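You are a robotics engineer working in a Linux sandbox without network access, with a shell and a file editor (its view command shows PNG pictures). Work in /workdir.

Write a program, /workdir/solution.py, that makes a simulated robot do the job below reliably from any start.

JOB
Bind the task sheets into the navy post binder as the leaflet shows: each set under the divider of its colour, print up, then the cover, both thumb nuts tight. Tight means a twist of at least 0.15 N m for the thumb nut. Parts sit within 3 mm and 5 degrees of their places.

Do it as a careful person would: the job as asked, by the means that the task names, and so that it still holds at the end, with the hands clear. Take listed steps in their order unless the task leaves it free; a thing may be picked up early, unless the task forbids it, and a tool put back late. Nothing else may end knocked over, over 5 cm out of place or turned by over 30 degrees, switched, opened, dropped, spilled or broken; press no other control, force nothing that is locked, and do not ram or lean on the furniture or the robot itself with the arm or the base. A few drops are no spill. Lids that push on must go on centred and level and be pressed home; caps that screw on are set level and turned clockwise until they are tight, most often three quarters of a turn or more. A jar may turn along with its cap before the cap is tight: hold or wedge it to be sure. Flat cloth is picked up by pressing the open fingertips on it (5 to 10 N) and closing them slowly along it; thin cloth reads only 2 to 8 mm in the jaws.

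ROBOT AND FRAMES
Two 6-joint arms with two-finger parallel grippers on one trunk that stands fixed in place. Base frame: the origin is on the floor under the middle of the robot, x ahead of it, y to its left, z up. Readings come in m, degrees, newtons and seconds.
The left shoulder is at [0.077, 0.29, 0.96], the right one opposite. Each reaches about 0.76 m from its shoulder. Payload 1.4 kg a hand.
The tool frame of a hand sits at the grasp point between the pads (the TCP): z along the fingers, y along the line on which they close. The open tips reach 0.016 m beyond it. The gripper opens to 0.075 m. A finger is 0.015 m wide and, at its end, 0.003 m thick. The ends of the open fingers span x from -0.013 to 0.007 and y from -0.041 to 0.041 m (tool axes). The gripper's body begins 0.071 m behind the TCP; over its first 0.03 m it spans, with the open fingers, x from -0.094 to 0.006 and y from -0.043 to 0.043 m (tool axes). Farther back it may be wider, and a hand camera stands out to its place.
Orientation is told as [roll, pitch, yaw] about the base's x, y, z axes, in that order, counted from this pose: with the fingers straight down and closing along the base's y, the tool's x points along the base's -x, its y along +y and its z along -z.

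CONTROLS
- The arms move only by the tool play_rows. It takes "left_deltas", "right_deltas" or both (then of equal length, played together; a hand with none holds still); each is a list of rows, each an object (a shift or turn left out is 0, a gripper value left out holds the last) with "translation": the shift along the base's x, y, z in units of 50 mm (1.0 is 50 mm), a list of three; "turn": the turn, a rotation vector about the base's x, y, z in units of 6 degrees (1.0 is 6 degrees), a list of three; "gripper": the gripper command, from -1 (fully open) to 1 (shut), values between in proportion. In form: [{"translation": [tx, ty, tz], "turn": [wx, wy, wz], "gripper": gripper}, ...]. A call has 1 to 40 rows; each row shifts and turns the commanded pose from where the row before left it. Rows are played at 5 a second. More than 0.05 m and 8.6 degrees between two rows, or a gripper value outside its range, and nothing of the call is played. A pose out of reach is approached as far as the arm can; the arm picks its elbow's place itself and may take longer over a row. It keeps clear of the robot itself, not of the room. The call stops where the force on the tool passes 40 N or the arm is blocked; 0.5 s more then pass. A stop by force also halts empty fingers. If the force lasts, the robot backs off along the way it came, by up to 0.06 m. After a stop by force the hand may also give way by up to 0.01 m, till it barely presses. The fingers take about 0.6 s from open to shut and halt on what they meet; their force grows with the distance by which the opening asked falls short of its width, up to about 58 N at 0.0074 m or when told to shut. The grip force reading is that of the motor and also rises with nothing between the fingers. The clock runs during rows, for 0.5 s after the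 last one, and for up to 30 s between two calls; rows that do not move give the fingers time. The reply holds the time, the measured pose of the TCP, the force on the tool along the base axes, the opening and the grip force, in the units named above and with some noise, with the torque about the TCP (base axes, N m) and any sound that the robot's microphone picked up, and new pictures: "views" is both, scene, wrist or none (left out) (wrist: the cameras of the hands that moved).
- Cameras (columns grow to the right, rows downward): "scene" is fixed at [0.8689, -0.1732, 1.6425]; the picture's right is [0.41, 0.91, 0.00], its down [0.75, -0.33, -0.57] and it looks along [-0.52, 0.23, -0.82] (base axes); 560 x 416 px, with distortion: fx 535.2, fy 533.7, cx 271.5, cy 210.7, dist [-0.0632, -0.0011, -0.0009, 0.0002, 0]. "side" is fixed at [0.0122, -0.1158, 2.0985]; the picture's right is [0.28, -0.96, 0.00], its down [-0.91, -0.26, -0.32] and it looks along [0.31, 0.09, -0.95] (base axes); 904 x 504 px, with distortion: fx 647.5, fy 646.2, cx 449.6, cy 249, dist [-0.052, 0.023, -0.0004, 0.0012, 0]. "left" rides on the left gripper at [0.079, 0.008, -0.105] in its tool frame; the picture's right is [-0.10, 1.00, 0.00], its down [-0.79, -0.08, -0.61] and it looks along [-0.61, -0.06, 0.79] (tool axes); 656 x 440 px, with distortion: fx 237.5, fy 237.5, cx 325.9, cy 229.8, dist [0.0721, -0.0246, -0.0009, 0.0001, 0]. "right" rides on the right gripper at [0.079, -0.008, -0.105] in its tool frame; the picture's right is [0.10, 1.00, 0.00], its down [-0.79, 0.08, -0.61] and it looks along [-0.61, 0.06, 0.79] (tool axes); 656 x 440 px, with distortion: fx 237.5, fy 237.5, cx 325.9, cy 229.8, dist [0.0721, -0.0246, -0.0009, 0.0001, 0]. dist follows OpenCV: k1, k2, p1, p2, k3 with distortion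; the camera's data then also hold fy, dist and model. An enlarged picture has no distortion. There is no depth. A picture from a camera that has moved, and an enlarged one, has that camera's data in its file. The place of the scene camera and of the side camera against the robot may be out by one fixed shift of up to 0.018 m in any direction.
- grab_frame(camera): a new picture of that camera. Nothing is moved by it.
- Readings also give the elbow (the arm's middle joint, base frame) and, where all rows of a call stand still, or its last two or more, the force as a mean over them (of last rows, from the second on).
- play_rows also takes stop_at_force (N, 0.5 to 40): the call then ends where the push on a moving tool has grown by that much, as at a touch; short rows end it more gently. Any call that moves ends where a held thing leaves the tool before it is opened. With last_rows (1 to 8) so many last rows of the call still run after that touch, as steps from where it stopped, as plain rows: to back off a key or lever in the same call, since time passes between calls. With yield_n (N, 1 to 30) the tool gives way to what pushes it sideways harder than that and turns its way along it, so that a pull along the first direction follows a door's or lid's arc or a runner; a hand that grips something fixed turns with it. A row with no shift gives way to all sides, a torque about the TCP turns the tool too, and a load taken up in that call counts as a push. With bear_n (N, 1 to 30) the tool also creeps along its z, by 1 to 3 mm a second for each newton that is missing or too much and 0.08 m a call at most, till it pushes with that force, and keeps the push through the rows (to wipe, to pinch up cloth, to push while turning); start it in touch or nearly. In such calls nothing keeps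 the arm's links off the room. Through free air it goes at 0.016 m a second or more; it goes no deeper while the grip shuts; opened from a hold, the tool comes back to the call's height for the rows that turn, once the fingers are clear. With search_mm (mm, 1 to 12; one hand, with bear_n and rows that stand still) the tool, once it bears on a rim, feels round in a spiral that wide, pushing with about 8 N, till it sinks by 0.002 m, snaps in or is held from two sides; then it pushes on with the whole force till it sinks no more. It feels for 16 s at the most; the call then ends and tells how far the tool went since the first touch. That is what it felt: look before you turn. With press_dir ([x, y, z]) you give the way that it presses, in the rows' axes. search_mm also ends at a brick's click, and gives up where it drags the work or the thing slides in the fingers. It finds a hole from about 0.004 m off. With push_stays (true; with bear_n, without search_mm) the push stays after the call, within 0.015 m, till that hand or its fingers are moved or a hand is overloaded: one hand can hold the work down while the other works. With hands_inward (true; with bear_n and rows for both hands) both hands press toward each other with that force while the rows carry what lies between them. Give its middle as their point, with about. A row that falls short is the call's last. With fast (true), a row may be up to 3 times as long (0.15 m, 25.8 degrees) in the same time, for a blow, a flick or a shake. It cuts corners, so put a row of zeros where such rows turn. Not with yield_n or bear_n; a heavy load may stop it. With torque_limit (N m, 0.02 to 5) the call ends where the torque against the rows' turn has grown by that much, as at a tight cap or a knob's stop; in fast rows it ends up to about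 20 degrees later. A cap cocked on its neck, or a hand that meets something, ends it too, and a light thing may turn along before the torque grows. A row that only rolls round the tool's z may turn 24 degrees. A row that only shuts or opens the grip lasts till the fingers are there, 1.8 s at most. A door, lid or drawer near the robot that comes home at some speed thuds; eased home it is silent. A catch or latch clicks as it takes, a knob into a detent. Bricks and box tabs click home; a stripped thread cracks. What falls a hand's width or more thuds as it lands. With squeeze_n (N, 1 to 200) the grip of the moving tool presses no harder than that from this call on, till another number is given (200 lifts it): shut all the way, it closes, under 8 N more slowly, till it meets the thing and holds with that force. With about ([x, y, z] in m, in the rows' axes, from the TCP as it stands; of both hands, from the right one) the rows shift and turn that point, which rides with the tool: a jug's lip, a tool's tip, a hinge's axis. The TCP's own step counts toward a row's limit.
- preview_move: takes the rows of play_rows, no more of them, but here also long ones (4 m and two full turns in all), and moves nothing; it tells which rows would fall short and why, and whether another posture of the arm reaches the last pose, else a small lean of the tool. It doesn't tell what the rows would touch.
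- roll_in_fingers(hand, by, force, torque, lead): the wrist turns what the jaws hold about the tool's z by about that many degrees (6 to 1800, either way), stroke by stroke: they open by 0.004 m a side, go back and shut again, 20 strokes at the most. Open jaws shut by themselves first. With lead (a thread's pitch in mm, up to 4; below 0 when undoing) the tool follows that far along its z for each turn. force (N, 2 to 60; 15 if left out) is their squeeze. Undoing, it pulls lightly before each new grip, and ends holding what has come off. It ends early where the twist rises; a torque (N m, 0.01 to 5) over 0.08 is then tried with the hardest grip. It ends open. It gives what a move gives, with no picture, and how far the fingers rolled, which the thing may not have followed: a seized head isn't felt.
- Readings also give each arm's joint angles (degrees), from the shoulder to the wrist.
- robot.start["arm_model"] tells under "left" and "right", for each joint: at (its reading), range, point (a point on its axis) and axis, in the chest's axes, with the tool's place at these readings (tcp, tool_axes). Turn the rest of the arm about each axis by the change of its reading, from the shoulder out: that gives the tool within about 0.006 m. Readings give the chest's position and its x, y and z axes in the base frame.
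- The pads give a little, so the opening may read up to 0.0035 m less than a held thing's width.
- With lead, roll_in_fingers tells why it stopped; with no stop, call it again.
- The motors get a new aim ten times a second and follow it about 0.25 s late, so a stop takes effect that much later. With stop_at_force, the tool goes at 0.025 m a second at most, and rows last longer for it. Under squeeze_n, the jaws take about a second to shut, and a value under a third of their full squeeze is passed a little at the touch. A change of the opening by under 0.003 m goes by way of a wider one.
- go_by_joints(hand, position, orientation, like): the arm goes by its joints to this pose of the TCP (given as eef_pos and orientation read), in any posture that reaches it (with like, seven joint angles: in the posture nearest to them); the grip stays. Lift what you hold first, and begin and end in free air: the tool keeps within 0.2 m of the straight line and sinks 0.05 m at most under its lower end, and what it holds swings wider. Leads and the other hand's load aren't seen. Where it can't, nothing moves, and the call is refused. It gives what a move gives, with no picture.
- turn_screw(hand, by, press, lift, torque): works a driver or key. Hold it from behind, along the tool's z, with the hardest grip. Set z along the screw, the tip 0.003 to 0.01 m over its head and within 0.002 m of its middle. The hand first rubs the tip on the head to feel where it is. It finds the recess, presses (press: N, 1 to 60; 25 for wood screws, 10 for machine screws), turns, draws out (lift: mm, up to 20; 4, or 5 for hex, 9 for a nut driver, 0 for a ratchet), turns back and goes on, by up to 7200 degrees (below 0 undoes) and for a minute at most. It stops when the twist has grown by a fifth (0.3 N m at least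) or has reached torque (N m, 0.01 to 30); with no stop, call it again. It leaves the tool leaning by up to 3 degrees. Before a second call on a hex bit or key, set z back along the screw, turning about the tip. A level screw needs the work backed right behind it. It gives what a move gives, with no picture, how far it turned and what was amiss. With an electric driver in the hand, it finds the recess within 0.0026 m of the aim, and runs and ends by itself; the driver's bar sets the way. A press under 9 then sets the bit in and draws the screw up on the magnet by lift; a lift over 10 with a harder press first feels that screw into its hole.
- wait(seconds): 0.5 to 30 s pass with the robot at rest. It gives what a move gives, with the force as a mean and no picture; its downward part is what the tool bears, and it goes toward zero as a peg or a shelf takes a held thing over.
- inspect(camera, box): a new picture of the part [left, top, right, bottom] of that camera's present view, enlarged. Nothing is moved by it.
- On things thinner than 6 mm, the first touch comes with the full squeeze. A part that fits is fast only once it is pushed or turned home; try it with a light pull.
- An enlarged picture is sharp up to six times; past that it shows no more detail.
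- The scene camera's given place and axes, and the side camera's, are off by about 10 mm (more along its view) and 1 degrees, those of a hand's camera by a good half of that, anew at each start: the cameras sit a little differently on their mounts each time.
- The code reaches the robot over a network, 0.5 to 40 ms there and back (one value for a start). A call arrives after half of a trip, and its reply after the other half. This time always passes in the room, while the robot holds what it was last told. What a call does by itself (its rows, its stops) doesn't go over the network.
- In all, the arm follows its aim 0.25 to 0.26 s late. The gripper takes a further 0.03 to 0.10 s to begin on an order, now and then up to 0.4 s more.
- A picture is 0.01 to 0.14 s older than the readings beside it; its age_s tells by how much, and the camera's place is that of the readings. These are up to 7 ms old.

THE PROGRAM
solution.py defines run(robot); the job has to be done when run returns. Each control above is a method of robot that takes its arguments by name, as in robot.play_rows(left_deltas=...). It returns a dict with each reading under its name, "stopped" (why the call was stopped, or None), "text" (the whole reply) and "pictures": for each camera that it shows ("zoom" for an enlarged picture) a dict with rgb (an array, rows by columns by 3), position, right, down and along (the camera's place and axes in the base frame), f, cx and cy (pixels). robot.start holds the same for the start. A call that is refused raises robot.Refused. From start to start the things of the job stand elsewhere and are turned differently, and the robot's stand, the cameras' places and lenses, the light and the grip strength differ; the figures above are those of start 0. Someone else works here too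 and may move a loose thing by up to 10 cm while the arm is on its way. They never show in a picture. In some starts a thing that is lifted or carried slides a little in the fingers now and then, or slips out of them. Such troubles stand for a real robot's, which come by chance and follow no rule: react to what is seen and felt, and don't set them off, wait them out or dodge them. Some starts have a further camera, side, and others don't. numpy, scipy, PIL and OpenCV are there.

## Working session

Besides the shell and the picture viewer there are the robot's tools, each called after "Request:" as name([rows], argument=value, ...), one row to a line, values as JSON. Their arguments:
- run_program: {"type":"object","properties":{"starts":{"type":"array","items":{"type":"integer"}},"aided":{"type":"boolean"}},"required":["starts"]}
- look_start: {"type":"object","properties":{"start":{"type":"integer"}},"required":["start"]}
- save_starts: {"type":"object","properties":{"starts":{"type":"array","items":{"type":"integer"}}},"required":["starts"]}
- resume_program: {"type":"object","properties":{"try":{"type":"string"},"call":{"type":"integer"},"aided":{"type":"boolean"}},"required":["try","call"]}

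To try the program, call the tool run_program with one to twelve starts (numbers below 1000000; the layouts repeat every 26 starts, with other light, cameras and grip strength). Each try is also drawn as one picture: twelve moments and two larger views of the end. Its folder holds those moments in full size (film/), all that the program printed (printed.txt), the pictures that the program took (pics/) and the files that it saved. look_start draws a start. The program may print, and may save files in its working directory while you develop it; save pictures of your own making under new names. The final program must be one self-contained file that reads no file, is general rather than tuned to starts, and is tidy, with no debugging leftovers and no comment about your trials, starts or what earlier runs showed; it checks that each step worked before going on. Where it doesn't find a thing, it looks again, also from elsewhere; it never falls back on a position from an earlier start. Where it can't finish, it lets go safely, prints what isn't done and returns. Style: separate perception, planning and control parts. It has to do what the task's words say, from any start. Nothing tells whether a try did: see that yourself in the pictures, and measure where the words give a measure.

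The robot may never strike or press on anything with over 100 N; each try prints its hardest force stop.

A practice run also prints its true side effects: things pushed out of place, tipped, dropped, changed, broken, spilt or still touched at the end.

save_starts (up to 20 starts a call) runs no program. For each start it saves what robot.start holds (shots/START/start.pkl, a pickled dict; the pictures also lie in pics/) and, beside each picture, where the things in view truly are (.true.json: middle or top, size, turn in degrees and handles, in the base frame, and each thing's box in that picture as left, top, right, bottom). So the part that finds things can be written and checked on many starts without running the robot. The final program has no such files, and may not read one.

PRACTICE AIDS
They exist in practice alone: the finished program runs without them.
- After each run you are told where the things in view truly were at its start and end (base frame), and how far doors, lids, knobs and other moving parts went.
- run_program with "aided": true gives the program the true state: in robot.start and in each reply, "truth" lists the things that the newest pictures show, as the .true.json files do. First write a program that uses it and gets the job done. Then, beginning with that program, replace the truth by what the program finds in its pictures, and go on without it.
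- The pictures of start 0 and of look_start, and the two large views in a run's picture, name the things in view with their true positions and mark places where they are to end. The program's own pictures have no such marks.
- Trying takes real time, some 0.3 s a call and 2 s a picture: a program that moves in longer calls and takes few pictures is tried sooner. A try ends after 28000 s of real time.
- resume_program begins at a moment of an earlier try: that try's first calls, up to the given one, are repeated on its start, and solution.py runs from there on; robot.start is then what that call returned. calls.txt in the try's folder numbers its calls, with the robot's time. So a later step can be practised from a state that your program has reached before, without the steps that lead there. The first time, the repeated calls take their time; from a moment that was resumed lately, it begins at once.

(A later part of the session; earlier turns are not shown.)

```bash
cd /workdir/dev; sed -n 331,600p src/70_job.py
```

```text
        hole = POSTS[int(grasp[1, 3] > 0)]
        hand.open(pinch_width(sheet) + 0.007)
        hand.go_to(tool(0.04))
        for height in (0.012, 0.003):
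            around = move(face_up(scene.pose(sheet.name)), hole + grid([-0.02, 0.02], [-0.02, 0.02], [0, 0.02]))
            if not eyes.sheet("left", sheet, eyes.look("left", around), share=0.5):
                raise Trouble(f"the {sheet.name} is not where it was")
            hand.slide(tool(height))
        hand.settle(tool(0.002), move(inverse(grasp), hole), within=0.4 * MM, tries=6)
        hand.slide(tool(-0.005), speed=0.02)
        if not hand.shut(pinch_width(sheet) - 3 * MM, pinch_width(sheet) + 2 * MM, PINCH_SQUEEZE):
            raise Trouble(f"the fingertip missed the hole of the {sheet.name}")
        way = prop_way(scene, sheet)
        hand.try_slide(*[pose @ grasp for pose in way[:steps]], speed=0.05)
        holes = (hand.pose @ inverse(grasp))[:3, 3]
        rests = DESK_Z + POST_TOP + 0.006 if steps >= len(way) else scene.support(holes)
        hand.try_slide(shift(0, 0, rests + sheet.thickness - holes[2]) @ hand.pose, speed=0.03)
        hand.open(FULL_OPENING)
        self.belief.place(sheet.name, hand.pose @ inverse(grasp), spread(0.02, 10 * DEG))
        hand.rise(0.04)

    def take_hold(self, hand, sheet, grasp):
        if not hand.shut(sheet.thickness - 1.7 * MM, sheet.thickness + 1.5 * MM):
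            raise Trouble(f"the fingers missed the {sheet.name}")
        self.belief.place(sheet.name, inverse(grasp), spread((4 * MM, 4 * MM, 1 * MM), 2 * DEG), hand.name)
        self.scene.held[hand.name] = sheet.name

    def lift_sheet(self, sheet, pick):
        """Get a finger under an edge of a fallen sheet, hinge the sheet up into the jaws and lift it."""
        hand, scene = self.hands[pick.hand], self.scene
        self.rest(self.hands[OTHER[pick.hand]])
        hand.open(pick.opening)
        hand.go_to(scene.pose(sheet.name) @ pick.beside)
        self.eyes.sheet(hand.name, sheet, self.eyes.look(hand.name), share=0.6)
        lies = scene.pose(sheet.name)
        hand.settle(lies @ between(pick.beside, pick.under, 0.45), within=1 * MM)
        hand.slide(lies @ pick.under, speed=0.04)
        hand.settle(lies @ pick.under, within=1.5 * MM, tries=2)
        hand.shut(squeeze=20)
        scene.fallen = []
        hand.slide(lies @ pick.raised, speed=0.04)
        self.take_hold(hand, sheet, pick.grasp)
        hand.slide(*sheet_exit(scene, hand.name))

    def hand_over(self, sheet, giver):
        scene, taker = self.scene, self.hands[OTHER[giver.name]]
        pose, grasp = meeting(scene, sheet, giver.name)
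        self.rest(taker)
        taker.open(HANDOVER_OPENING)
        giver.go_to(pose @ scene.pose(giver.name, sheet.name))
        if self.look_at(taker, (scene.pose(sheet.name) @ sheet.middle)[:3, 3], distance=0.25):
            self.eyes.carried_sheet(taker.name, sheet, self.eyes.look(taker.name), 6 * MM)
        taker.go_to(scene.pose(sheet.name) @ grasp @ shift(0, 0, -0.07))
        taker.slide(scene.pose(sheet.name) @ grasp)
        taker.settle(scene.pose(sheet.name) @ grasp, within=1.5 * MM)
        self.take_hold(taker, sheet, grasp)
        giver.open(HANDOVER_OPENING)
        giver.slide(giver.pose @ shift(0, 0, -0.05))

    # ----- the nuts -----

    def fasten(self, post):
        scene = self.scene
        if post not in scene.screwed:
            name = scene.held["left"] or self.fetch_nut()
            self.seat_nut(name, post)
        self.tight.discard(post)
        self.tighten(post)
        self.tight.add(post)

    def nut_places(self):
        """Where to look for a nut: where one was seen, where the fixed cameras suggest, then along the desk."""
        scene, eyes = self.scene, self.eyes
        yield from sorted((scene.pose(name)[:3, 3] for name in scene.loose_nuts()), key=lambda point: point[0] - point[1])
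        for hand in self.hands.values():
            self.rest(hand)
        spots = [spot for camera in eyes.fixed for spot in eyes.nut_spots(camera, eyes.look(camera)[0])]
        yield from (point for score, point in sorted(spots, key=lambda spot: -spot[0])[:3] if score > 0.7)
        for y in scene.pose("sorter")[1, 3] + np.array([0.17, -0.2, 0.35, 0.0, 0.6]):
            yield np.array([(scene.front + scene.back) / 2, y, DESK_Z])

    def find_nut(self):
        """A loose nut that has just been seen, the hand that is to take it, and its grasp."""
        scene, eyes = self.scene, self.eyes
        for point in self.nut_places():
            for hand in (self.left, self.right)[::1 if point[1] > -0.1 else -1]:
                self.rest(self.hands[OTHER[hand.name]])
                if self.look_at(hand, point, distance=0.25):
                    break
            for name in scene.loose_nuts():
                if np.linalg.norm((scene.pose(name)[:3, 3] - point)[:2]) < 0.03:
                    scene.nuts.remove(name)
            pictures = eyes.look(hand.name)
            eyes.sorter(hand.name, pictures)
            for name in eyes.find_nuts(hand.name, pictures[0], near=point):
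                if pick := nut_pick(scene, name):
                    return name, self.hands[pick[0]], pick[1]
        raise Trouble("no loose thumb nut is to be found within reach")

    def fetch_nut(self):
        """Get a nut into the left hand, if need be by way of a place where that hand can take it squarely."""
        scene = self.scene
        for _ in range(6):
            if scene.held["right"]:
                self.set_down_nut(self.right)
            name, hand, grasp = self.find_nut()
            self.rest(self.hands[OTHER[hand.name]])
            if not self.pick_nut(hand, name, grasp):
                continue
            if hand is self.left and fit_to_screw(scene.pose("left", name)):
                return name
            self.set_down_nut(hand)
        raise Trouble("a thumb nut cannot be picked up")

    def pick_nut(self, hand, name, grasp):
        """Returns False if the nut does not lie as was thought."""
        scene, eyes = self.scene, self.eyes
        hand.open(NUT_OPENING)
        hand.go_to(scene.pose(name) @ grasp @ shift(0, 0, -NUT_APPROACH))
        for back in (0.018, 0.0):
            if not eyes.nut(hand.name, name):
                hand.rise(0.03)
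                return False
            hand.slide(scene.pose(name) @ grasp @ shift(0, 0, -back))
        hand.settle(scene.pose(name) @ grasp, within=1 * MM)
        if not hand.shut(0.019, 0.026):
            raise Trouble("the fingers missed the thumb nut")
        self.belief.place(name, inverse(grasp), spread(2 * MM, (4 * DEG, 4 * DEG, 0)), hand.name)
        scene.held[hand.name] = name
        hand.rise(0.04)
        self.see_held_nut(hand, eyes.look(hand.name, eyes.round_nut(name)))
        return True

    def see_held_nut(self, hand, pictures):
        name = self.scene.held[hand.name]
        for sigma in (1.0, 4.0):
            self.belief.loosen(name, sigma * spread(1 * MM, (1.5 * DEG, 1.5 * DEG, 0)))
            if self.eyes.nut(hand.name, name, pictures):
                return
        raise Trouble("the thumb nut is not seen in the hand")

    def set_down_nut(self, hand):
        scene, name = self.scene, self.scene.held[hand.name]
        place = nut_stop(scene, hand.name, name)
        hand.go_to(shift(0, 0, 0.04) @ place @ scene.pose(hand.name, name))
        self.see_held_nut(hand, self.eyes.look(hand.name))
        hand.slide(shift(0, 0, 0.006) @ place @ scene.pose(hand.name, name))
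        hand.slide(shift(0, 0, -0.003) @ place @ scene.pose(hand.name, name), speed=0.03)
        hand.open(NUT_OPENING)
        self.belief.hang(name, None, spread(0.006, (3 * DEG, 3 * DEG, 0)))
        hand.slide(hand.pose @ shift(0, 0, -NUT_APPROACH))

    def nut_miss(self, name, post):
        """Where a nut's foot is from a post's tip, in the binder's axes."""
        return move(self.scene.pose(name, "binder"), [0, 0, -NUT_HEIGHT / 2]) - POSTS[post] - [0, 0, POST_TOP]

    def seat_nut(self, name, post):
        """Lower the carried nut onto a post and give it a first turn."""
        hand, scene, eyes = self.left, self.scene, self.eyes
        angles = nut_stroke(scene, name, scene.pose("binder") @ nut_on_post(post, 0), scene.pose("left", name), 160 * DEG)

        def tool(height, aside=0.0):
            nut = scene.pose("binder") @ nut_on_post(post, height) @ turn(0, 0, angles[0])
            pose = nut @ scene.pose("left", name)
            return shift(*-aside * unit(pose[:3, 0] * [1, 1, 0])) @ pose

        def seated():
            pictures = eyes.look("left", eyes.round_nut(name))
            self.belief.loosen("binder", spread((1.5 * MM, 1.5 * MM, 0), (0, 0, 1 * DEG)))
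            self.belief.loosen("left play", JOINT_PLAY / 2)
            self.see_held_nut(hand, pictures)
            miss = self.nut_miss(name, post) if eyes.binder("left", pictures) else np.ones(3)
            return miss[2] < -1.7 * MM and np.linalg.norm(miss[:2]) < 2 * MM

        hand.go_to(tool(0.04, 0.008))
        for _ in range(4):
            hand.slide(tool(0.022, 0.008))
            pictures = eyes.look("left", move(scene.pose("binder") @ nut_on_post(post, 0), grid([-0.018, 0.018], [-0.018, 0.018], [-0.018, 0.032])))
            self.see_held_nut(hand, pictures)
            if not (eyes.binder("left", pictures) and eyes.posts("left", pictures)):
                self.find(hand, "binder")
                raise Trouble("the post is not where it was")
            hand.slide(tool(0.008))
            pressed = 0
            for _ in range(20):
                miss = self.nut_miss(name, post)
                aside, height = np.linalg.norm(miss[:2]), miss[2]
                if height < -2.8 * MM or pressed > 3:
                    break
                sink = height > 4 * MM or aside < 0.7 * MM or height < -1 * MM
                pressed += bool(sink and height < 1 * MM)
                hand.slide(between(hand.pose, tool(height - 3 * MM * sink), 0.75))
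            if seated():
                scene.screwed[post] = name
                return self.stroke(post, angles, scene.pose(name)[:3, 3])
            hand.rise(0.015)
        raise Trouble("the thumb nut does not go onto its post")

    def stroke(self, post, angles, home):
        """Turn the gripped nut about its own axis and let it go. Returns the angle at which it got tight, or None."""
        hand, name = self.left, self.scene.screwed[post]
        axis, start = self.scene.pose(name)[:3, 3], hand.pose
        place = nut_on_post(post, self.nut_miss(name, post)[2])
        drift = np.clip(home - axis, -5 * MM, 5 * MM) * [1, 1, 0]
        poses = [shift(*axis + share * drift) @ turn(0, 0, angle - angles[0]) @ shift(*-axis) @ start
                 for share, angle in zip(np.linspace(0, 1, len(angles)), angles)]
        try:
            stopped = hand.try_slide(*poses[1:], speed=0.3, torque_limit=TIGHTENING)
        finally:
            self.belief.place(name, place, spread((0.3 * MM, 0.3 * MM, 1 * MM), (1 * DEG, 1 * DEG, 0)), "binder")
            self.belief.loosen("binder", spread((3 * MM, 3 * MM, 0), (0, 0, 5 * DEG)))
            hand.open(STROKE_OPENING)
        if stopped and "torque" not in stopped:
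            raise Trouble(f"the left hand was {stopped}")
        return (np.pi / 4 - yaw_of(hand.pose @ inverse(start))) % (2 * np.pi) - np.pi / 4 if stopped else None

    def tighten(self, post):
        """Turn a nut stroke by stroke until it is down on the cover and stops a fresh stroke at once."""
        hand, scene = self.left, self.scene
        name = scene.screwed[post]
        home = scene.pose(name)[:3, 3]
        hand.open(STROKE_OPENING)

        def tool(angle):
            return shift(*scene.pose(name)[:3, 3]) @ nut_grasp(angle, STROKE_TILT)

        for _ in range(24):
            angles = nut_stroke(scene, name, shift(*scene.pose(name)[:3, 3]), nut_grasp(0, STROKE_TILT), 200 * DEG)
            angle = np.mean(angles) + wrap(yaw_of(hand.pose @ FINGERS_DOWN) - np.mean(angles))
            if np.linalg.norm((hand.pose - tool(angle))[:3, 3]) < 0.015:
                hand.slide(*map(tool, np.linspace(angle, angles[0], 12)[1:]), speed=0.3)
            else:
                hand.rise(0.03)
                hand.go_to(shift(0, 0, 0.035) @ tool(angles[0]))
                self.see_screwed_nut(post)
                hand.slide(tool(angles[0]))
            self.see_screwed_nut(post)
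            hand.settle(tool(angles[0]), within=1.2 * MM)
            if not hand.shut(0.019, 0.026):
                raise Trouble("the fingers missed the thumb nut")
            turned = self.stroke(post, angles, home)
            if turned is not None and turned < 35 * DEG:
                self.see_screwed_nut(post)
                if self.nut_miss(name, post)[2] + POST_TOP - stack_top(scene.bound) > 2.5 * MM:
                    raise Trouble("the thumb nut sticks above the cover")
                return hand.rise(0.05)
        raise Trouble("the thumb nut does not get tight")

    def see_screwed_nut(self, post):
        scene, name = self.scene, self.scene.screwed[post]
        pictures = self.eyes.look("left")
        if not self.eyes.binder("left", pictures):
            self.left.rise(0.05)
            self.find(self.left, "binder")
            raise Trouble("the binder is not where it was")
        if not (self.eyes.nut("left", name, pictures) or self.eyes.nut("left", name)):
            del scene.screwed[post]
            self.belief.hang(name, None, spread(0.01, 10 * DEG))
            raise Trouble("the thumb nut is not on its post")


def run(robot):
    job = Job(robot)
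    try:
        job.do()
    except (Trouble, robot.Refused) as trouble:
        print(f"Stopped: {trouble}.")
    job.finish()
    print("Not done: " + "; ".join(job.undone()) + "." if job.undone() else "The binder is complete.")
```

```bash
cd /workdir/dev; cat src/20_est.py src/45_eyes.py
```

```text
# =============================================================================================
# Estimation
# =============================================================================================

ON_DESK = spread((0.0, 0.0, 0.2 * MM), (0.1 * DEG, 0.1 * DEG, 0.0))
IN_SLOT = spread((0.5 * MM, 1 * MM, 1 * MM), (0.1 * DEG, 0.7 * DEG, 0.1 * DEG))
MOUNT_ERROR = spread((3.7 * MM, 3.7 * MM, 7 * MM), 0.4 * DEG)
STAND_ERROR = spread(12 * MM, 0.8 * DEG)
JOINT_OFFSET = np.array([1.3, 1.0, 1.2, 2.2, 2.2, 2.2]) * DEG
JOINT_PLAY = np.array([0.2, 0.2, 0.25, 0.4, 0.4, 0.4]) * DEG


def lying(shift_sigma, yaw_sigma):
    """Standard deviations of the pose of a thing that lies on the desk."""
    return ON_DESK + spread((shift_sigma, shift_sigma, 0), (0, 0, yaw_sigma))


class Belief:
    """Where the hands, their cameras and the things truly are: one Kalman filter.

    Each arm has fixed joint offsets and a play that changes as it moves. Cameras and things are
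    frames that hang on a hand, on another thing or on the base, each with six unknowns.
    """

    def __init__(self, start):
        self.arms = {hand: Arm(start, hand) for hand in HANDS}
        self.joints, self.sag, self.opening, self.blocks, self.frames = {}, {}, {}, {}, {}
        self.state, self.covariance = np.zeros(0), np.zeros((0, 0))
        for hand in HANDS:
            self._reset(f"{hand} offset", JOINT_OFFSET)
            self._reset(f"{hand} play", JOINT_PLAY)
        for camera, seen in start["pictures"].items():
            pose = frame(Rotation.from_matrix(np.c_[seen["right"], seen["down"], seen["along"]]).as_matrix(),
                         seen["position"])
            if camera in HANDS:
                self.place(f"{camera} camera", inverse(read_pose(start, camera)) @ pose, MOUNT_ERROR, camera)
            else:
                self.place(f"{camera} camera", pose, STAND_ERROR)
        self.take_readings(start)

    def _reset(self, name, sigmas):
        if name not in self.blocks:
            self.blocks[name] = slice(len(self.state), len(self.state) + 6)
            self.state, self.covariance = np.pad(self.state, (0, 6)), np.pad(self.covariance, (0, 6))
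        block = self.blocks[name]
        self.state[block] = self.covariance[block, :] = self.covariance[:, block] = 0
        self.loosen(name, sigmas)

    def loosen(self, name, sigmas):
        block = self.blocks[name]
        self.covariance[block, block] += np.diag(np.square(sigmas))

    def place(self, name, pose, sigmas, parent=None):
        """Start a frame afresh, at a pose relative to its parent."""
        self._reset(name, sigmas)
        self.frames[name] = parent, pose

    def hang(self, name, parent, sigmas):
        """Make a frame ride on another parent from now on, where it stands."""
        self.place(name, self.pose(name, parent), sigmas, parent)

    def take_readings(self, reply):
        for hand, arm in self.arms.items():
            self.opening[hand] = reply[f"{hand}_opening"]
            joints = arm.solve(read_pose(reply, hand), read_joints(reply, hand))
            joints = read_joints(reply, hand) if joints is None else joints
            travel = np.abs(joints - self.joints.get(hand, joints + np.pi)).max()
            if travel < 0.08 * DEG:
                continue
            self.joints[hand], self.sag[hand] = joints, arm.sag(joints)
            kept = np.exp(-0.02 - travel / (25 * DEG))
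            block = self.blocks[f"{hand} play"]
            self.state[block] *= kept
            self.covariance[block, :] *= kept
            self.covariance[:, block] *= kept
            self.loosen(f"{hand} play", JOINT_PLAY * np.sqrt(1 - kept ** 2))

    def true_joints(self, hand, state=None):
        state = self.state if state is None else state
        return (self.joints[hand] + self.sag[hand]
                + state[self.blocks[f"{hand} offset"]] + state[self.blocks[f"{hand} play"]])

    def motor_joints(self, hand, true_joints):
        """What the motors have to read for the joints to truly stand so."""
        error = self.state[self.blocks[f"{hand} offset"]] + self.state[self.blocks[f"{hand} play"]]
        return true_joints - error - self.arms[hand].sag(true_joints - error)

    def pose(self, name, within=None, state=None):
        """The pose of a hand's tool, a camera or a thing, in the base frame or within another."""
        state = self.state if state is None else state
        if name in self.arms:
            pose = self.arms[name].forward(self.true_joints(name, state))
        else:
            parent, pose = self.frames[name]
            pose = pose @ to_pose(state[self.blocks[name]])
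            if parent:
                pose = self.pose(parent, None, state) @ pose
        return inverse(self.pose(within, None, state)) @ pose if within else pose

    def _lineage(self, name):
        if name in self.arms:
            return {f"{name} offset", f"{name} play"}
        return {name} | self._lineage(self.frames[name][0]) if name else set()

    def _jacobian(self, name, within, state):
        back = inverse(self.pose(name, within, state))
        jacobian = np.zeros((6, len(state)))
        for block in self._lineage(name) ^ self._lineage(within):
            for i in range(self.blocks[block].start, self.blocks[block].stop):
                nudged = state.copy()
                nudged[i] += 1e-5
                change = back @ self.pose(name, within, nudged)
                jacobian[:, i] = np.r_[change[:3, 3], change[2, 1], change[0, 2], change[1, 0]] / 1e-5
        return jacobian

    def doubt(self, name, within=None):
        """Covariance of pose(name, within), in the axes of the named frame."""
        jacobian = self._jacobian(name, within, self.state)
        return jacobian @ self.covariance @ jacobian.T

    def observe(self, name, within, pose, information):
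        """Take in a measured relative pose, with its information matrix."""
        floor = np.diag(spread(0.1 * MM, 0.04 * DEG) ** 2)
        information = information @ np.linalg.inv(np.eye(6) + floor @ information)
        values, vectors = np.linalg.eigh((information + information.T) / 2)
        root = np.sqrt(np.maximum(values, 0))[:, None] * vectors.T
        state = self.state
        for _ in range(3):
            jacobian = root @ self._jacobian(name, within, state)
            miss = root @ to_step(inverse(self.pose(name, within, state)) @ pose) + jacobian @ (state - self.state)
            gain = self.covariance @ jacobian.T @ np.linalg.inv(jacobian @ self.covariance @ jacobian.T + np.eye(6))
            state = self.state + gain @ miss
        self.state = state
        self.covariance -= gain @ jacobian @ self.covariance
        self.covariance = (self.covariance + self.covariance.T) / 2


class Scene:
    """The belief, the state of the job and the solids that follow from both."""

    def __init__(self, start):
        self.belief = Belief(start)
        self.filed = list(SHEETS)            # sheets in the sorter
        self.fallen = []                     # sheets that have been seen lying elsewhere
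        self.bound = 0                       # sheets in the binder
        self.nuts = []                       # names of the nuts found
        self.screwed = {}                    # for the index of a post, the nut that is on it
        self.held = dict.fromkeys(HANDS)     # name of what each hand carries
        self.front, self.back = 0.2, 0.5     # x of the desk's near edge and of the things at its rear

    def pose(self, name, within=None):
        return self.belief.pose(name, within)

    def knows(self, name):
        return name in self.belief.frames

    def loose_nuts(self):
        return [name for name in self.nuts if name not in self.screwed.values()]

    def support(self, point):
        """The height of the level surface under a point."""
        for name in ("binder", "sorter"):
            if self.knows(name):
                low, high = self.boxes(name)[0]
                local = move(inverse(self.pose(name)), point)
                if ((low < local) & (local < high))[:2].all():
                    return DESK_Z + high[2]
        return DESK_Z

    def boxes(self, name):
        """The boxes that make up a thing, in its own frame."""
        if name == "sorter":
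            return [SORTER_BASE, SORTER_WALLS]
        if name == "binder":
            return [(PLATE[0], np.r_[PLATE[1][:2], stack_top(self.bound)])] + [POST_BOX + post for post in POSTS]
        if name in self.nuts:
            return [NUT_BOX]
        return SHEET_NAMED[name].boxes

    def solids(self, without=()):
        """Poses and boxes of the furniture and of the things that no hand carries."""
        room = {"desk": (np.array([0.1, -1, 0]), np.array([1.5, 1.5, DESK_Z])), "beam": BEAM,
                "rear": (np.array([self.back, -1, 0]), np.array([1.5, 1.5, REAR_TOP]))}
        if not self.knows("sorter"):
            room["unseen"] = (np.array([0.25, -0.4, 0]), np.array([1.5, 0.3, 0.93]))
        names = ["sorter", "binder"] + [sheet.name for sheet in self.filed + self.fallen] + self.nuts
        names = [name for name in names if self.knows(name) and name not in (*without, *self.held.values())]
        return ([(np.eye(4), box) for name, box in room.items() if name not in without]
                + [(self.pose(name), box) for name in names for box in self.boxes(name)])

    def load(self, hand):
        """Balls that cover what a hand carries, in its tool's frame."""
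        name = self.held[hand]
        if name is None:
            return None
        if name in self.nuts:
            return np.array([np.r_[self.pose(name, hand)[:3, 3], NUT_RADIUS]])
        return sheet_balls(self.boxes(name)[0], self.pose(name, hand))

    def balls(self, hand, camera=True, load=True):
        belief = self.belief
        return arm_balls(belief.arms[hand], belief.true_joints(hand), belief.opening[hand],
                         self.load(hand) if load else None, camera)


class Eyes:
    """Takes pictures and brings what they show into the belief."""

    def __init__(self, robot, scene):
        self.robot, self.scene, self.belief = robot, scene, scene.belief
        self.fixed = [camera for camera in robot.start["pictures"] if camera not in HANDS]
        self.wood = {camera: desk_tint(Picture(data), self.place_of(camera))
                     for camera, data in robot.start["pictures"].items()}

    def place_of(self, camera):
        return self.scene.pose(f"{camera} camera")

    def look(self, camera, *details):
        """A picture, followed by an enlargement for each set of points in the base frame that is in view."""
        reply = self.robot.grab_frame(camera=camera)
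        if "left_eef_pos" in reply:
            self.belief.take_readings(reply)
        wide = Picture(reply["pictures"][camera], self.wood[camera])
        return [wide] + [zoom for points in details for zoom in self.enlarge(camera, wide, points)]

    def enlarge(self, camera, wide, points):
        """A list with an enlargement round some points, empty if they are out of view."""
        seen = move(inverse(self.place_of(camera)), points)
        pixels = wide.project(seen)
        middle, half = (pixels.max(0) + pixels.min(0)) / 2, (pixels.max(0) - pixels.min(0)) / 2
        if seen[:, 2].min() < 0.02 or not wide.contains(middle, 0):
            return []
        half = wide.size / 2 * np.clip((2 * half / wide.size).max(), 1 / 6, 0.8)
        middle = np.clip(middle, half, wide.size - half)
        box = np.rint(np.r_[middle - half, middle + half]).astype(int).tolist()
        return [Picture(self.robot.inspect(camera=camera, box=box)["pictures"]["zoom"], self.wood[camera])]

    def round_posts(self, back=0.0):
        """The region to enlarge for the posts' tips and the holes of a sheet that is held so far back."""
        return move(self.scene.pose("binder"), grid([-0.022, 0.02 + back], [-0.052, 0.052], [0.02, 0.045 + back / 2]))

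    def round_nut(self, name):
        return self.scene.pose(name)[:3, 3] + grid(*[[-0.022, 0.022]] * 3)

    def screen(self, camera, without=(), margin=0.0):
        scene, back = self.scene, inverse(self.place_of(camera))
        solids = scene.solids(without=("desk", "rear", "unseen", "beam", *without)) + [(np.eye(4), BEAM_SLAB)]
        solids += [(scene.pose(name), box) for name in scene.held.values()
                   if name and name not in without for box in scene.boxes(name)]
        centres, radii = map(np.concatenate, zip(*(scene.balls(h, camera=h != camera, load=False) for h in HANDS)))
        return Screen([(back @ pose, (low - margin, high + margin)) for pose, (low, high) in solids],
                      move(back, centres), radii + 2 * MM)

    # ----- things where they are expected -----

    def fit(self, camera, name, shape, pictures, without=()):
        guess, doubt = self.scene.pose(name, f"{camera} camera"), 2 * self.belief.doubt(name, f"{camera} camera")
        screen = Screen([]) if name == camera else self.screen(camera, (name, *without))
        fit = fit_shape(pictures[:1], shape, guess, doubt, screen)
        if len(pictures) > 1:
            if fit.share > 0.6 and fit.count > 80:
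                guess, doubt = fit.pose, np.linalg.inv(np.linalg.inv(doubt) + fit.information / 16)
            fit = fit_shape(pictures, shape, guess, doubt, screen)
        return fit

    def measure(self, camera, name, shape, pictures, without=(), share=0.6, count=40):
        """Fit a thing where it is expected, and tell if it is there."""
        fit = self.fit(camera, name, shape, pictures, without)
        seen = fit.share >= share and fit.count >= count
        if seen:
            self.belief.observe(name, f"{camera} camera", fit.pose, fit.information)
        return seen

    def fingers(self, hand):
        """Learn from the open fingers how the camera sits on its hand."""
        tips = move(self.scene.pose(hand), grid([-0.025, 0.015], [-0.055, 0.055], [-0.015, 0.025]))
        return self.measure(hand, hand, finger_shape(self.belief.opening[hand]), self.look(hand, tips), share=0.75)

    def sorter(self, hand, pictures):
        sheets = self.scene.filed
        return self.measure(hand, "sorter", sorter_shape(sheets), pictures, [s.name for s in sheets], 0.55, 100)

    def sheet(self, hand, sheet, pictures, share=0.75):
        return self.measure(hand, sheet.name, sheet_shape(sheet), pictures, share=share, count=80)

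    def carried_sheet(self, hand, sheet, pictures, slide):
        """Measure the sheet in the other hand, which may have slid by about so much, or by far more."""
        scene, holder = self.scene, OTHER[hand]
        self.belief.loosen(sheet.name, spread((slide, slide, 0.7 * MM), (0.5 * DEG, 0.5 * DEG, slide / 0.08)))
        if self.sheet(hand, sheet, pictures):
            return True
        pose = scene.pose(sheet.name)
        pad = shift(*move(scene.pose(holder, sheet.name), [0, 0, TIP_Z / 2]))
        slides = grid(*[np.arange(-0.048, 0.05, 0.012)] * 2, np.arange(-40, 41, 8) * DEG)
        middles = [pose @ pad @ shift(x, y, 0) @ turn(0, 0, yaw) @ inverse(pad) @ sheet.middle for x, y, yaw in slides]
        _, middle = search_paint(pictures[0], self.place_of(hand), self.screen(hand, [sheet.name]), sheet_paint(sheet),
                                 middles, spread((5 * MM, 5 * MM, 2 * MM), (0.5 * DEG, 0.5 * DEG, 3 * DEG)), rounds=8)
        self.belief.place(sheet.name, inverse(scene.pose(holder)) @ middle @ inverse(sheet.middle),
                          spread(5 * MM, 2.5 * DEG), holder)
        if self.sheet(hand, sheet, pictures):
            return True
        self.belief.place(sheet.name, inverse(scene.pose(holder)) @ pose, spread(5 * MM, 2.5 * DEG), holder)
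        return False

    def top_sheet(self, hand, pictures):
        index = self.scene.bound - 1
        return self.measure(hand, SHEETS[index].name, bound_shape(index), pictures, ["binder"], count=70)

    def binder(self, hand, pictures, posts=True):
        """Measure the binder; once the cover hides its plate, by way of the cover."""
        count = self.scene.bound
        if count < len(SHEETS):
            return self.measure(hand, "binder", binder_shape(count, posts=posts), pictures, count=80)
        self.belief.loosen(SHEETS[-1].name, spread((0.2 * MM, 0.2 * MM, 0), (0, 0, 0.1 * DEG)))
        return self.top_sheet(hand, pictures)

    def posts(self, hand, pictures):
        return self.measure(hand, "binder", binder_shape(self.scene.bound, plate=False), pictures, count=25)

    def nut(self, hand, name, pictures=None):
        pictures = pictures or self.look(hand, self.round_nut(name))
        return self.measure(hand, name, nut_shape, pictures, share=0.68, count=50)

    # ----- things anywhere on the desk -----

    def spot(self, camera, name, picture):
        """The sorter, the binder or a fallen sheet by its colours: how well it fits, and the pose of its middle."""
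        scene, sigmas, rounds = self.scene, spread((0.015, 0.012, 0), (0, 0, 8 * DEG)), 5
        if name == "sorter":
            paint, without = sorter_paint(scene.filed), [sheet.name for sheet in scene.filed]
            places = grid(np.arange(0.28, 0.62, 0.03), np.arange(-0.4, 0.3, 0.02), np.arange(-24, 25, 12) * DEG)
        elif name == "binder":
            paint, without = binder_paint(scene.bound), list(scene.screwed.values())
            places = grid(np.arange(0.24, 0.64, 0.04), np.arange(-0.3, 0.7, 0.04), np.arange(0, 360, 20) * DEG)
        else:
            paint, without = sheet_paint(SHEET_NAMED[name]), ["binder", "sorter"]
            places = grid(np.arange(scene.front + 0.03, scene.back - 0.04, 0.03), np.arange(-0.5, 0.7, 0.03),
                          np.arange(0, 180, 20) * DEG)
            sigmas, rounds = spread(0.012, (7 * DEG, 7 * DEG, 6 * DEG)), 20
        return search_paint(picture, self.place_of(camera), self.screen(camera, (name, *without)), paint,
                            [on_desk(*place) for place in places], sigmas, rounds)

    def hint(self, name):
        """Where the fixed cameras see the middle of the sorter, the binder or a fallen sheet, or None."""
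        score, pose = max((self.spot(camera, name, self.look(camera)[0]) for camera in self.fixed),
                          key=lambda pair: pair[0])
        return pose[:3, 3] if score > 0.25 else None

    def settle_on(self, hand, name, pose):
        """Start a thing afresh at a pose that a hand's camera has just seen roughly."""
        seen = inverse(self.place_of(hand)) @ pose
        self.belief.place(name, pose, lying(0.05, 15 * DEG))
        self.belief.observe(name, f"{hand} camera", seen, np.diag(spread(0.012, 5 * DEG) ** -2.0))

    def find_sorter(self, hand):
        pictures = self.look(hand)
        score, pose = self.spot(hand, "sorter", pictures[0])
        if score < 0.3:
            return False
        self.settle_on(hand, "sorter", pose)
        for sheet in self.scene.filed:
            if not self.scene.knows(sheet.name):
                self.belief.place(sheet.name, sheet.in_sorter, IN_SLOT, "sorter")
        return self.sorter(hand, pictures)

    def find_binder(self, hand):
        """Find the plate, then see at which of its two long edges the posts stand."""
        pictures, scene = self.look(hand), self.scene
        score, pose = self.spot(hand, "binder", pictures[0])
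        if score < 0.3:
            return False
        ways = []
        for side in (0, np.pi):
            self.settle_on(hand, "binder", pose @ turn(0, 0, side) @ inverse(PLATE_MIDDLE))
            if self.binder(hand, pictures, posts=False):
                zooms = self.enlarge(hand, pictures[0], self.round_posts())
                fits = [self.fit(hand, "binder", binder_shape(scene.bound, plate=False), zooms or pictures)]
                fits += [self.fit(hand, name, nut_shape, zooms or pictures) for name in scene.screwed.values()]
                ways.append((max(fit.strength * (fit.count > 20) for fit in fits), scene.pose("binder"), zooms))
        ways.sort(key=lambda way: -way[0])
        if not ways or ways[0][0] < max([0.5] + [way[0] + 0.2 for way in ways[1:]]):
            return False
        self.settle_on(hand, "binder", ways[0][1])
        return self.binder(hand, pictures + ways[0][2])

    def find_fallen(self, hand, sheet):
        """Find a fallen sheet, then see at which edge its holes are and whether its print shows."""
        pictures, camera = self.look(hand), self.place_of(hand)
        score, middle = self.spot(hand, sheet.name, pictures[0])
        if score < 0.25:
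            return False
        screen = self.screen(hand, [sheet.name, "binder", "sorter"])
        if print_share(pictures[0], sheet, inverse(camera) @ middle @ inverse(sheet.middle), screen) < 0.004:
            middle = middle @ turn(np.pi, 0, 0)
        fits = [fit_shape(pictures, sheet_shape(sheet), inverse(camera) @ middle @ turn(0, 0, side) @ inverse(sheet.middle),
                          np.diag(spread(6 * MM, 3 * DEG) ** 2), screen) for side in (0, np.pi)]
        worse, fit = sorted(fits, key=lambda fit: fit.strength)
        if fit.share < 0.75 or fit.count < 200 or fit.strength < worse.strength + 0.05:
            return False
        self.belief.place(sheet.name, camera @ fit.pose, spread(0.03, 10 * DEG))
        self.belief.observe(sheet.name, f"{hand} camera", fit.pose, fit.information)
        self.scene.fallen = [sheet]
        return True

    def nut_spots(self, camera, picture):
        """Where a picture shows what may be a nut that is not known yet."""
        scene = self.scene
        spots = spot_nuts(picture, self.place_of(camera), self.screen(camera, ["binder"], -2 * MM),
                          ((scene.front - 0.03, -0.55), (scene.back + 0.04, 0.7)))
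        known = [scene.pose(name)[:3, 3] for name in scene.nuts]
        apart = 0.02 if camera in HANDS else 0.045
        return [(score, point) for score, point in spots
                if score > 0.52 and all(np.linalg.norm((point - other)[:2]) > apart for other in known)]

    def find_nuts(self, hand, wide, tries=3, near=None):
        """Take up to so many close looks at what may be nuts. Notes those that are, and yields their names."""
        spots = self.nut_spots(hand, wide)
        if near is not None:
            spots.sort(key=lambda spot: 4 * min(0.06, np.linalg.norm((spot[1] - near)[:2])) - spot[0])
        for _, point in spots[:tries]:
            camera = self.place_of(hand)
            eye, bore = camera[:3, 3], point + [0, 0, NUT_HEIGHT / 2]
            pictures = self.enlarge(hand, wide, point + grid(*[[-0.022, 0.022]] * 3)) or [wide]
            screen, fits = self.screen(hand, ["binder", "sorter"]), []
            for posture, height, handicap in nut_postures():
                axis = posture[:3, 2] * np.sign(posture[2, 2]) * NUT_HEIGHT / 2
                level = self.scene.support(point) + height + axis[2]
                pose = shift(*eye + (bore - eye) * (level - eye[2]) / (bore[2] - eye[2]) - axis) @ posture
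                fit = fit_shape(pictures, nut_shape, inverse(camera) @ pose,
                                np.diag(spread(3 * MM, (6 * DEG, 6 * DEG, 0)) ** 2), screen)
                fits.append((fit.share - handicap if fit.count > 60 else 0, fit))
            share, fit = max(fits, key=lambda pair: pair[0])
            if share > 0.7:
                names = (f"thumb nut {i}" for i in itertools.count(1))
                name = next(name for name in names if name not in self.scene.nuts)
                self.belief.place(name, camera @ fit.pose, spread(0.015, (10 * DEG, 10 * DEG, 0)))
                self.belief.observe(name, f"{hand} camera", fit.pose, fit.information)
                self.scene.nuts.append(name)
                yield name

    def desk(self, hand, picture):
        middle = self.scene.pose("sorter")[0, 3]
        return desk_span(picture, self.place_of(hand), self.screen(hand, margin=0.012), middle)
```

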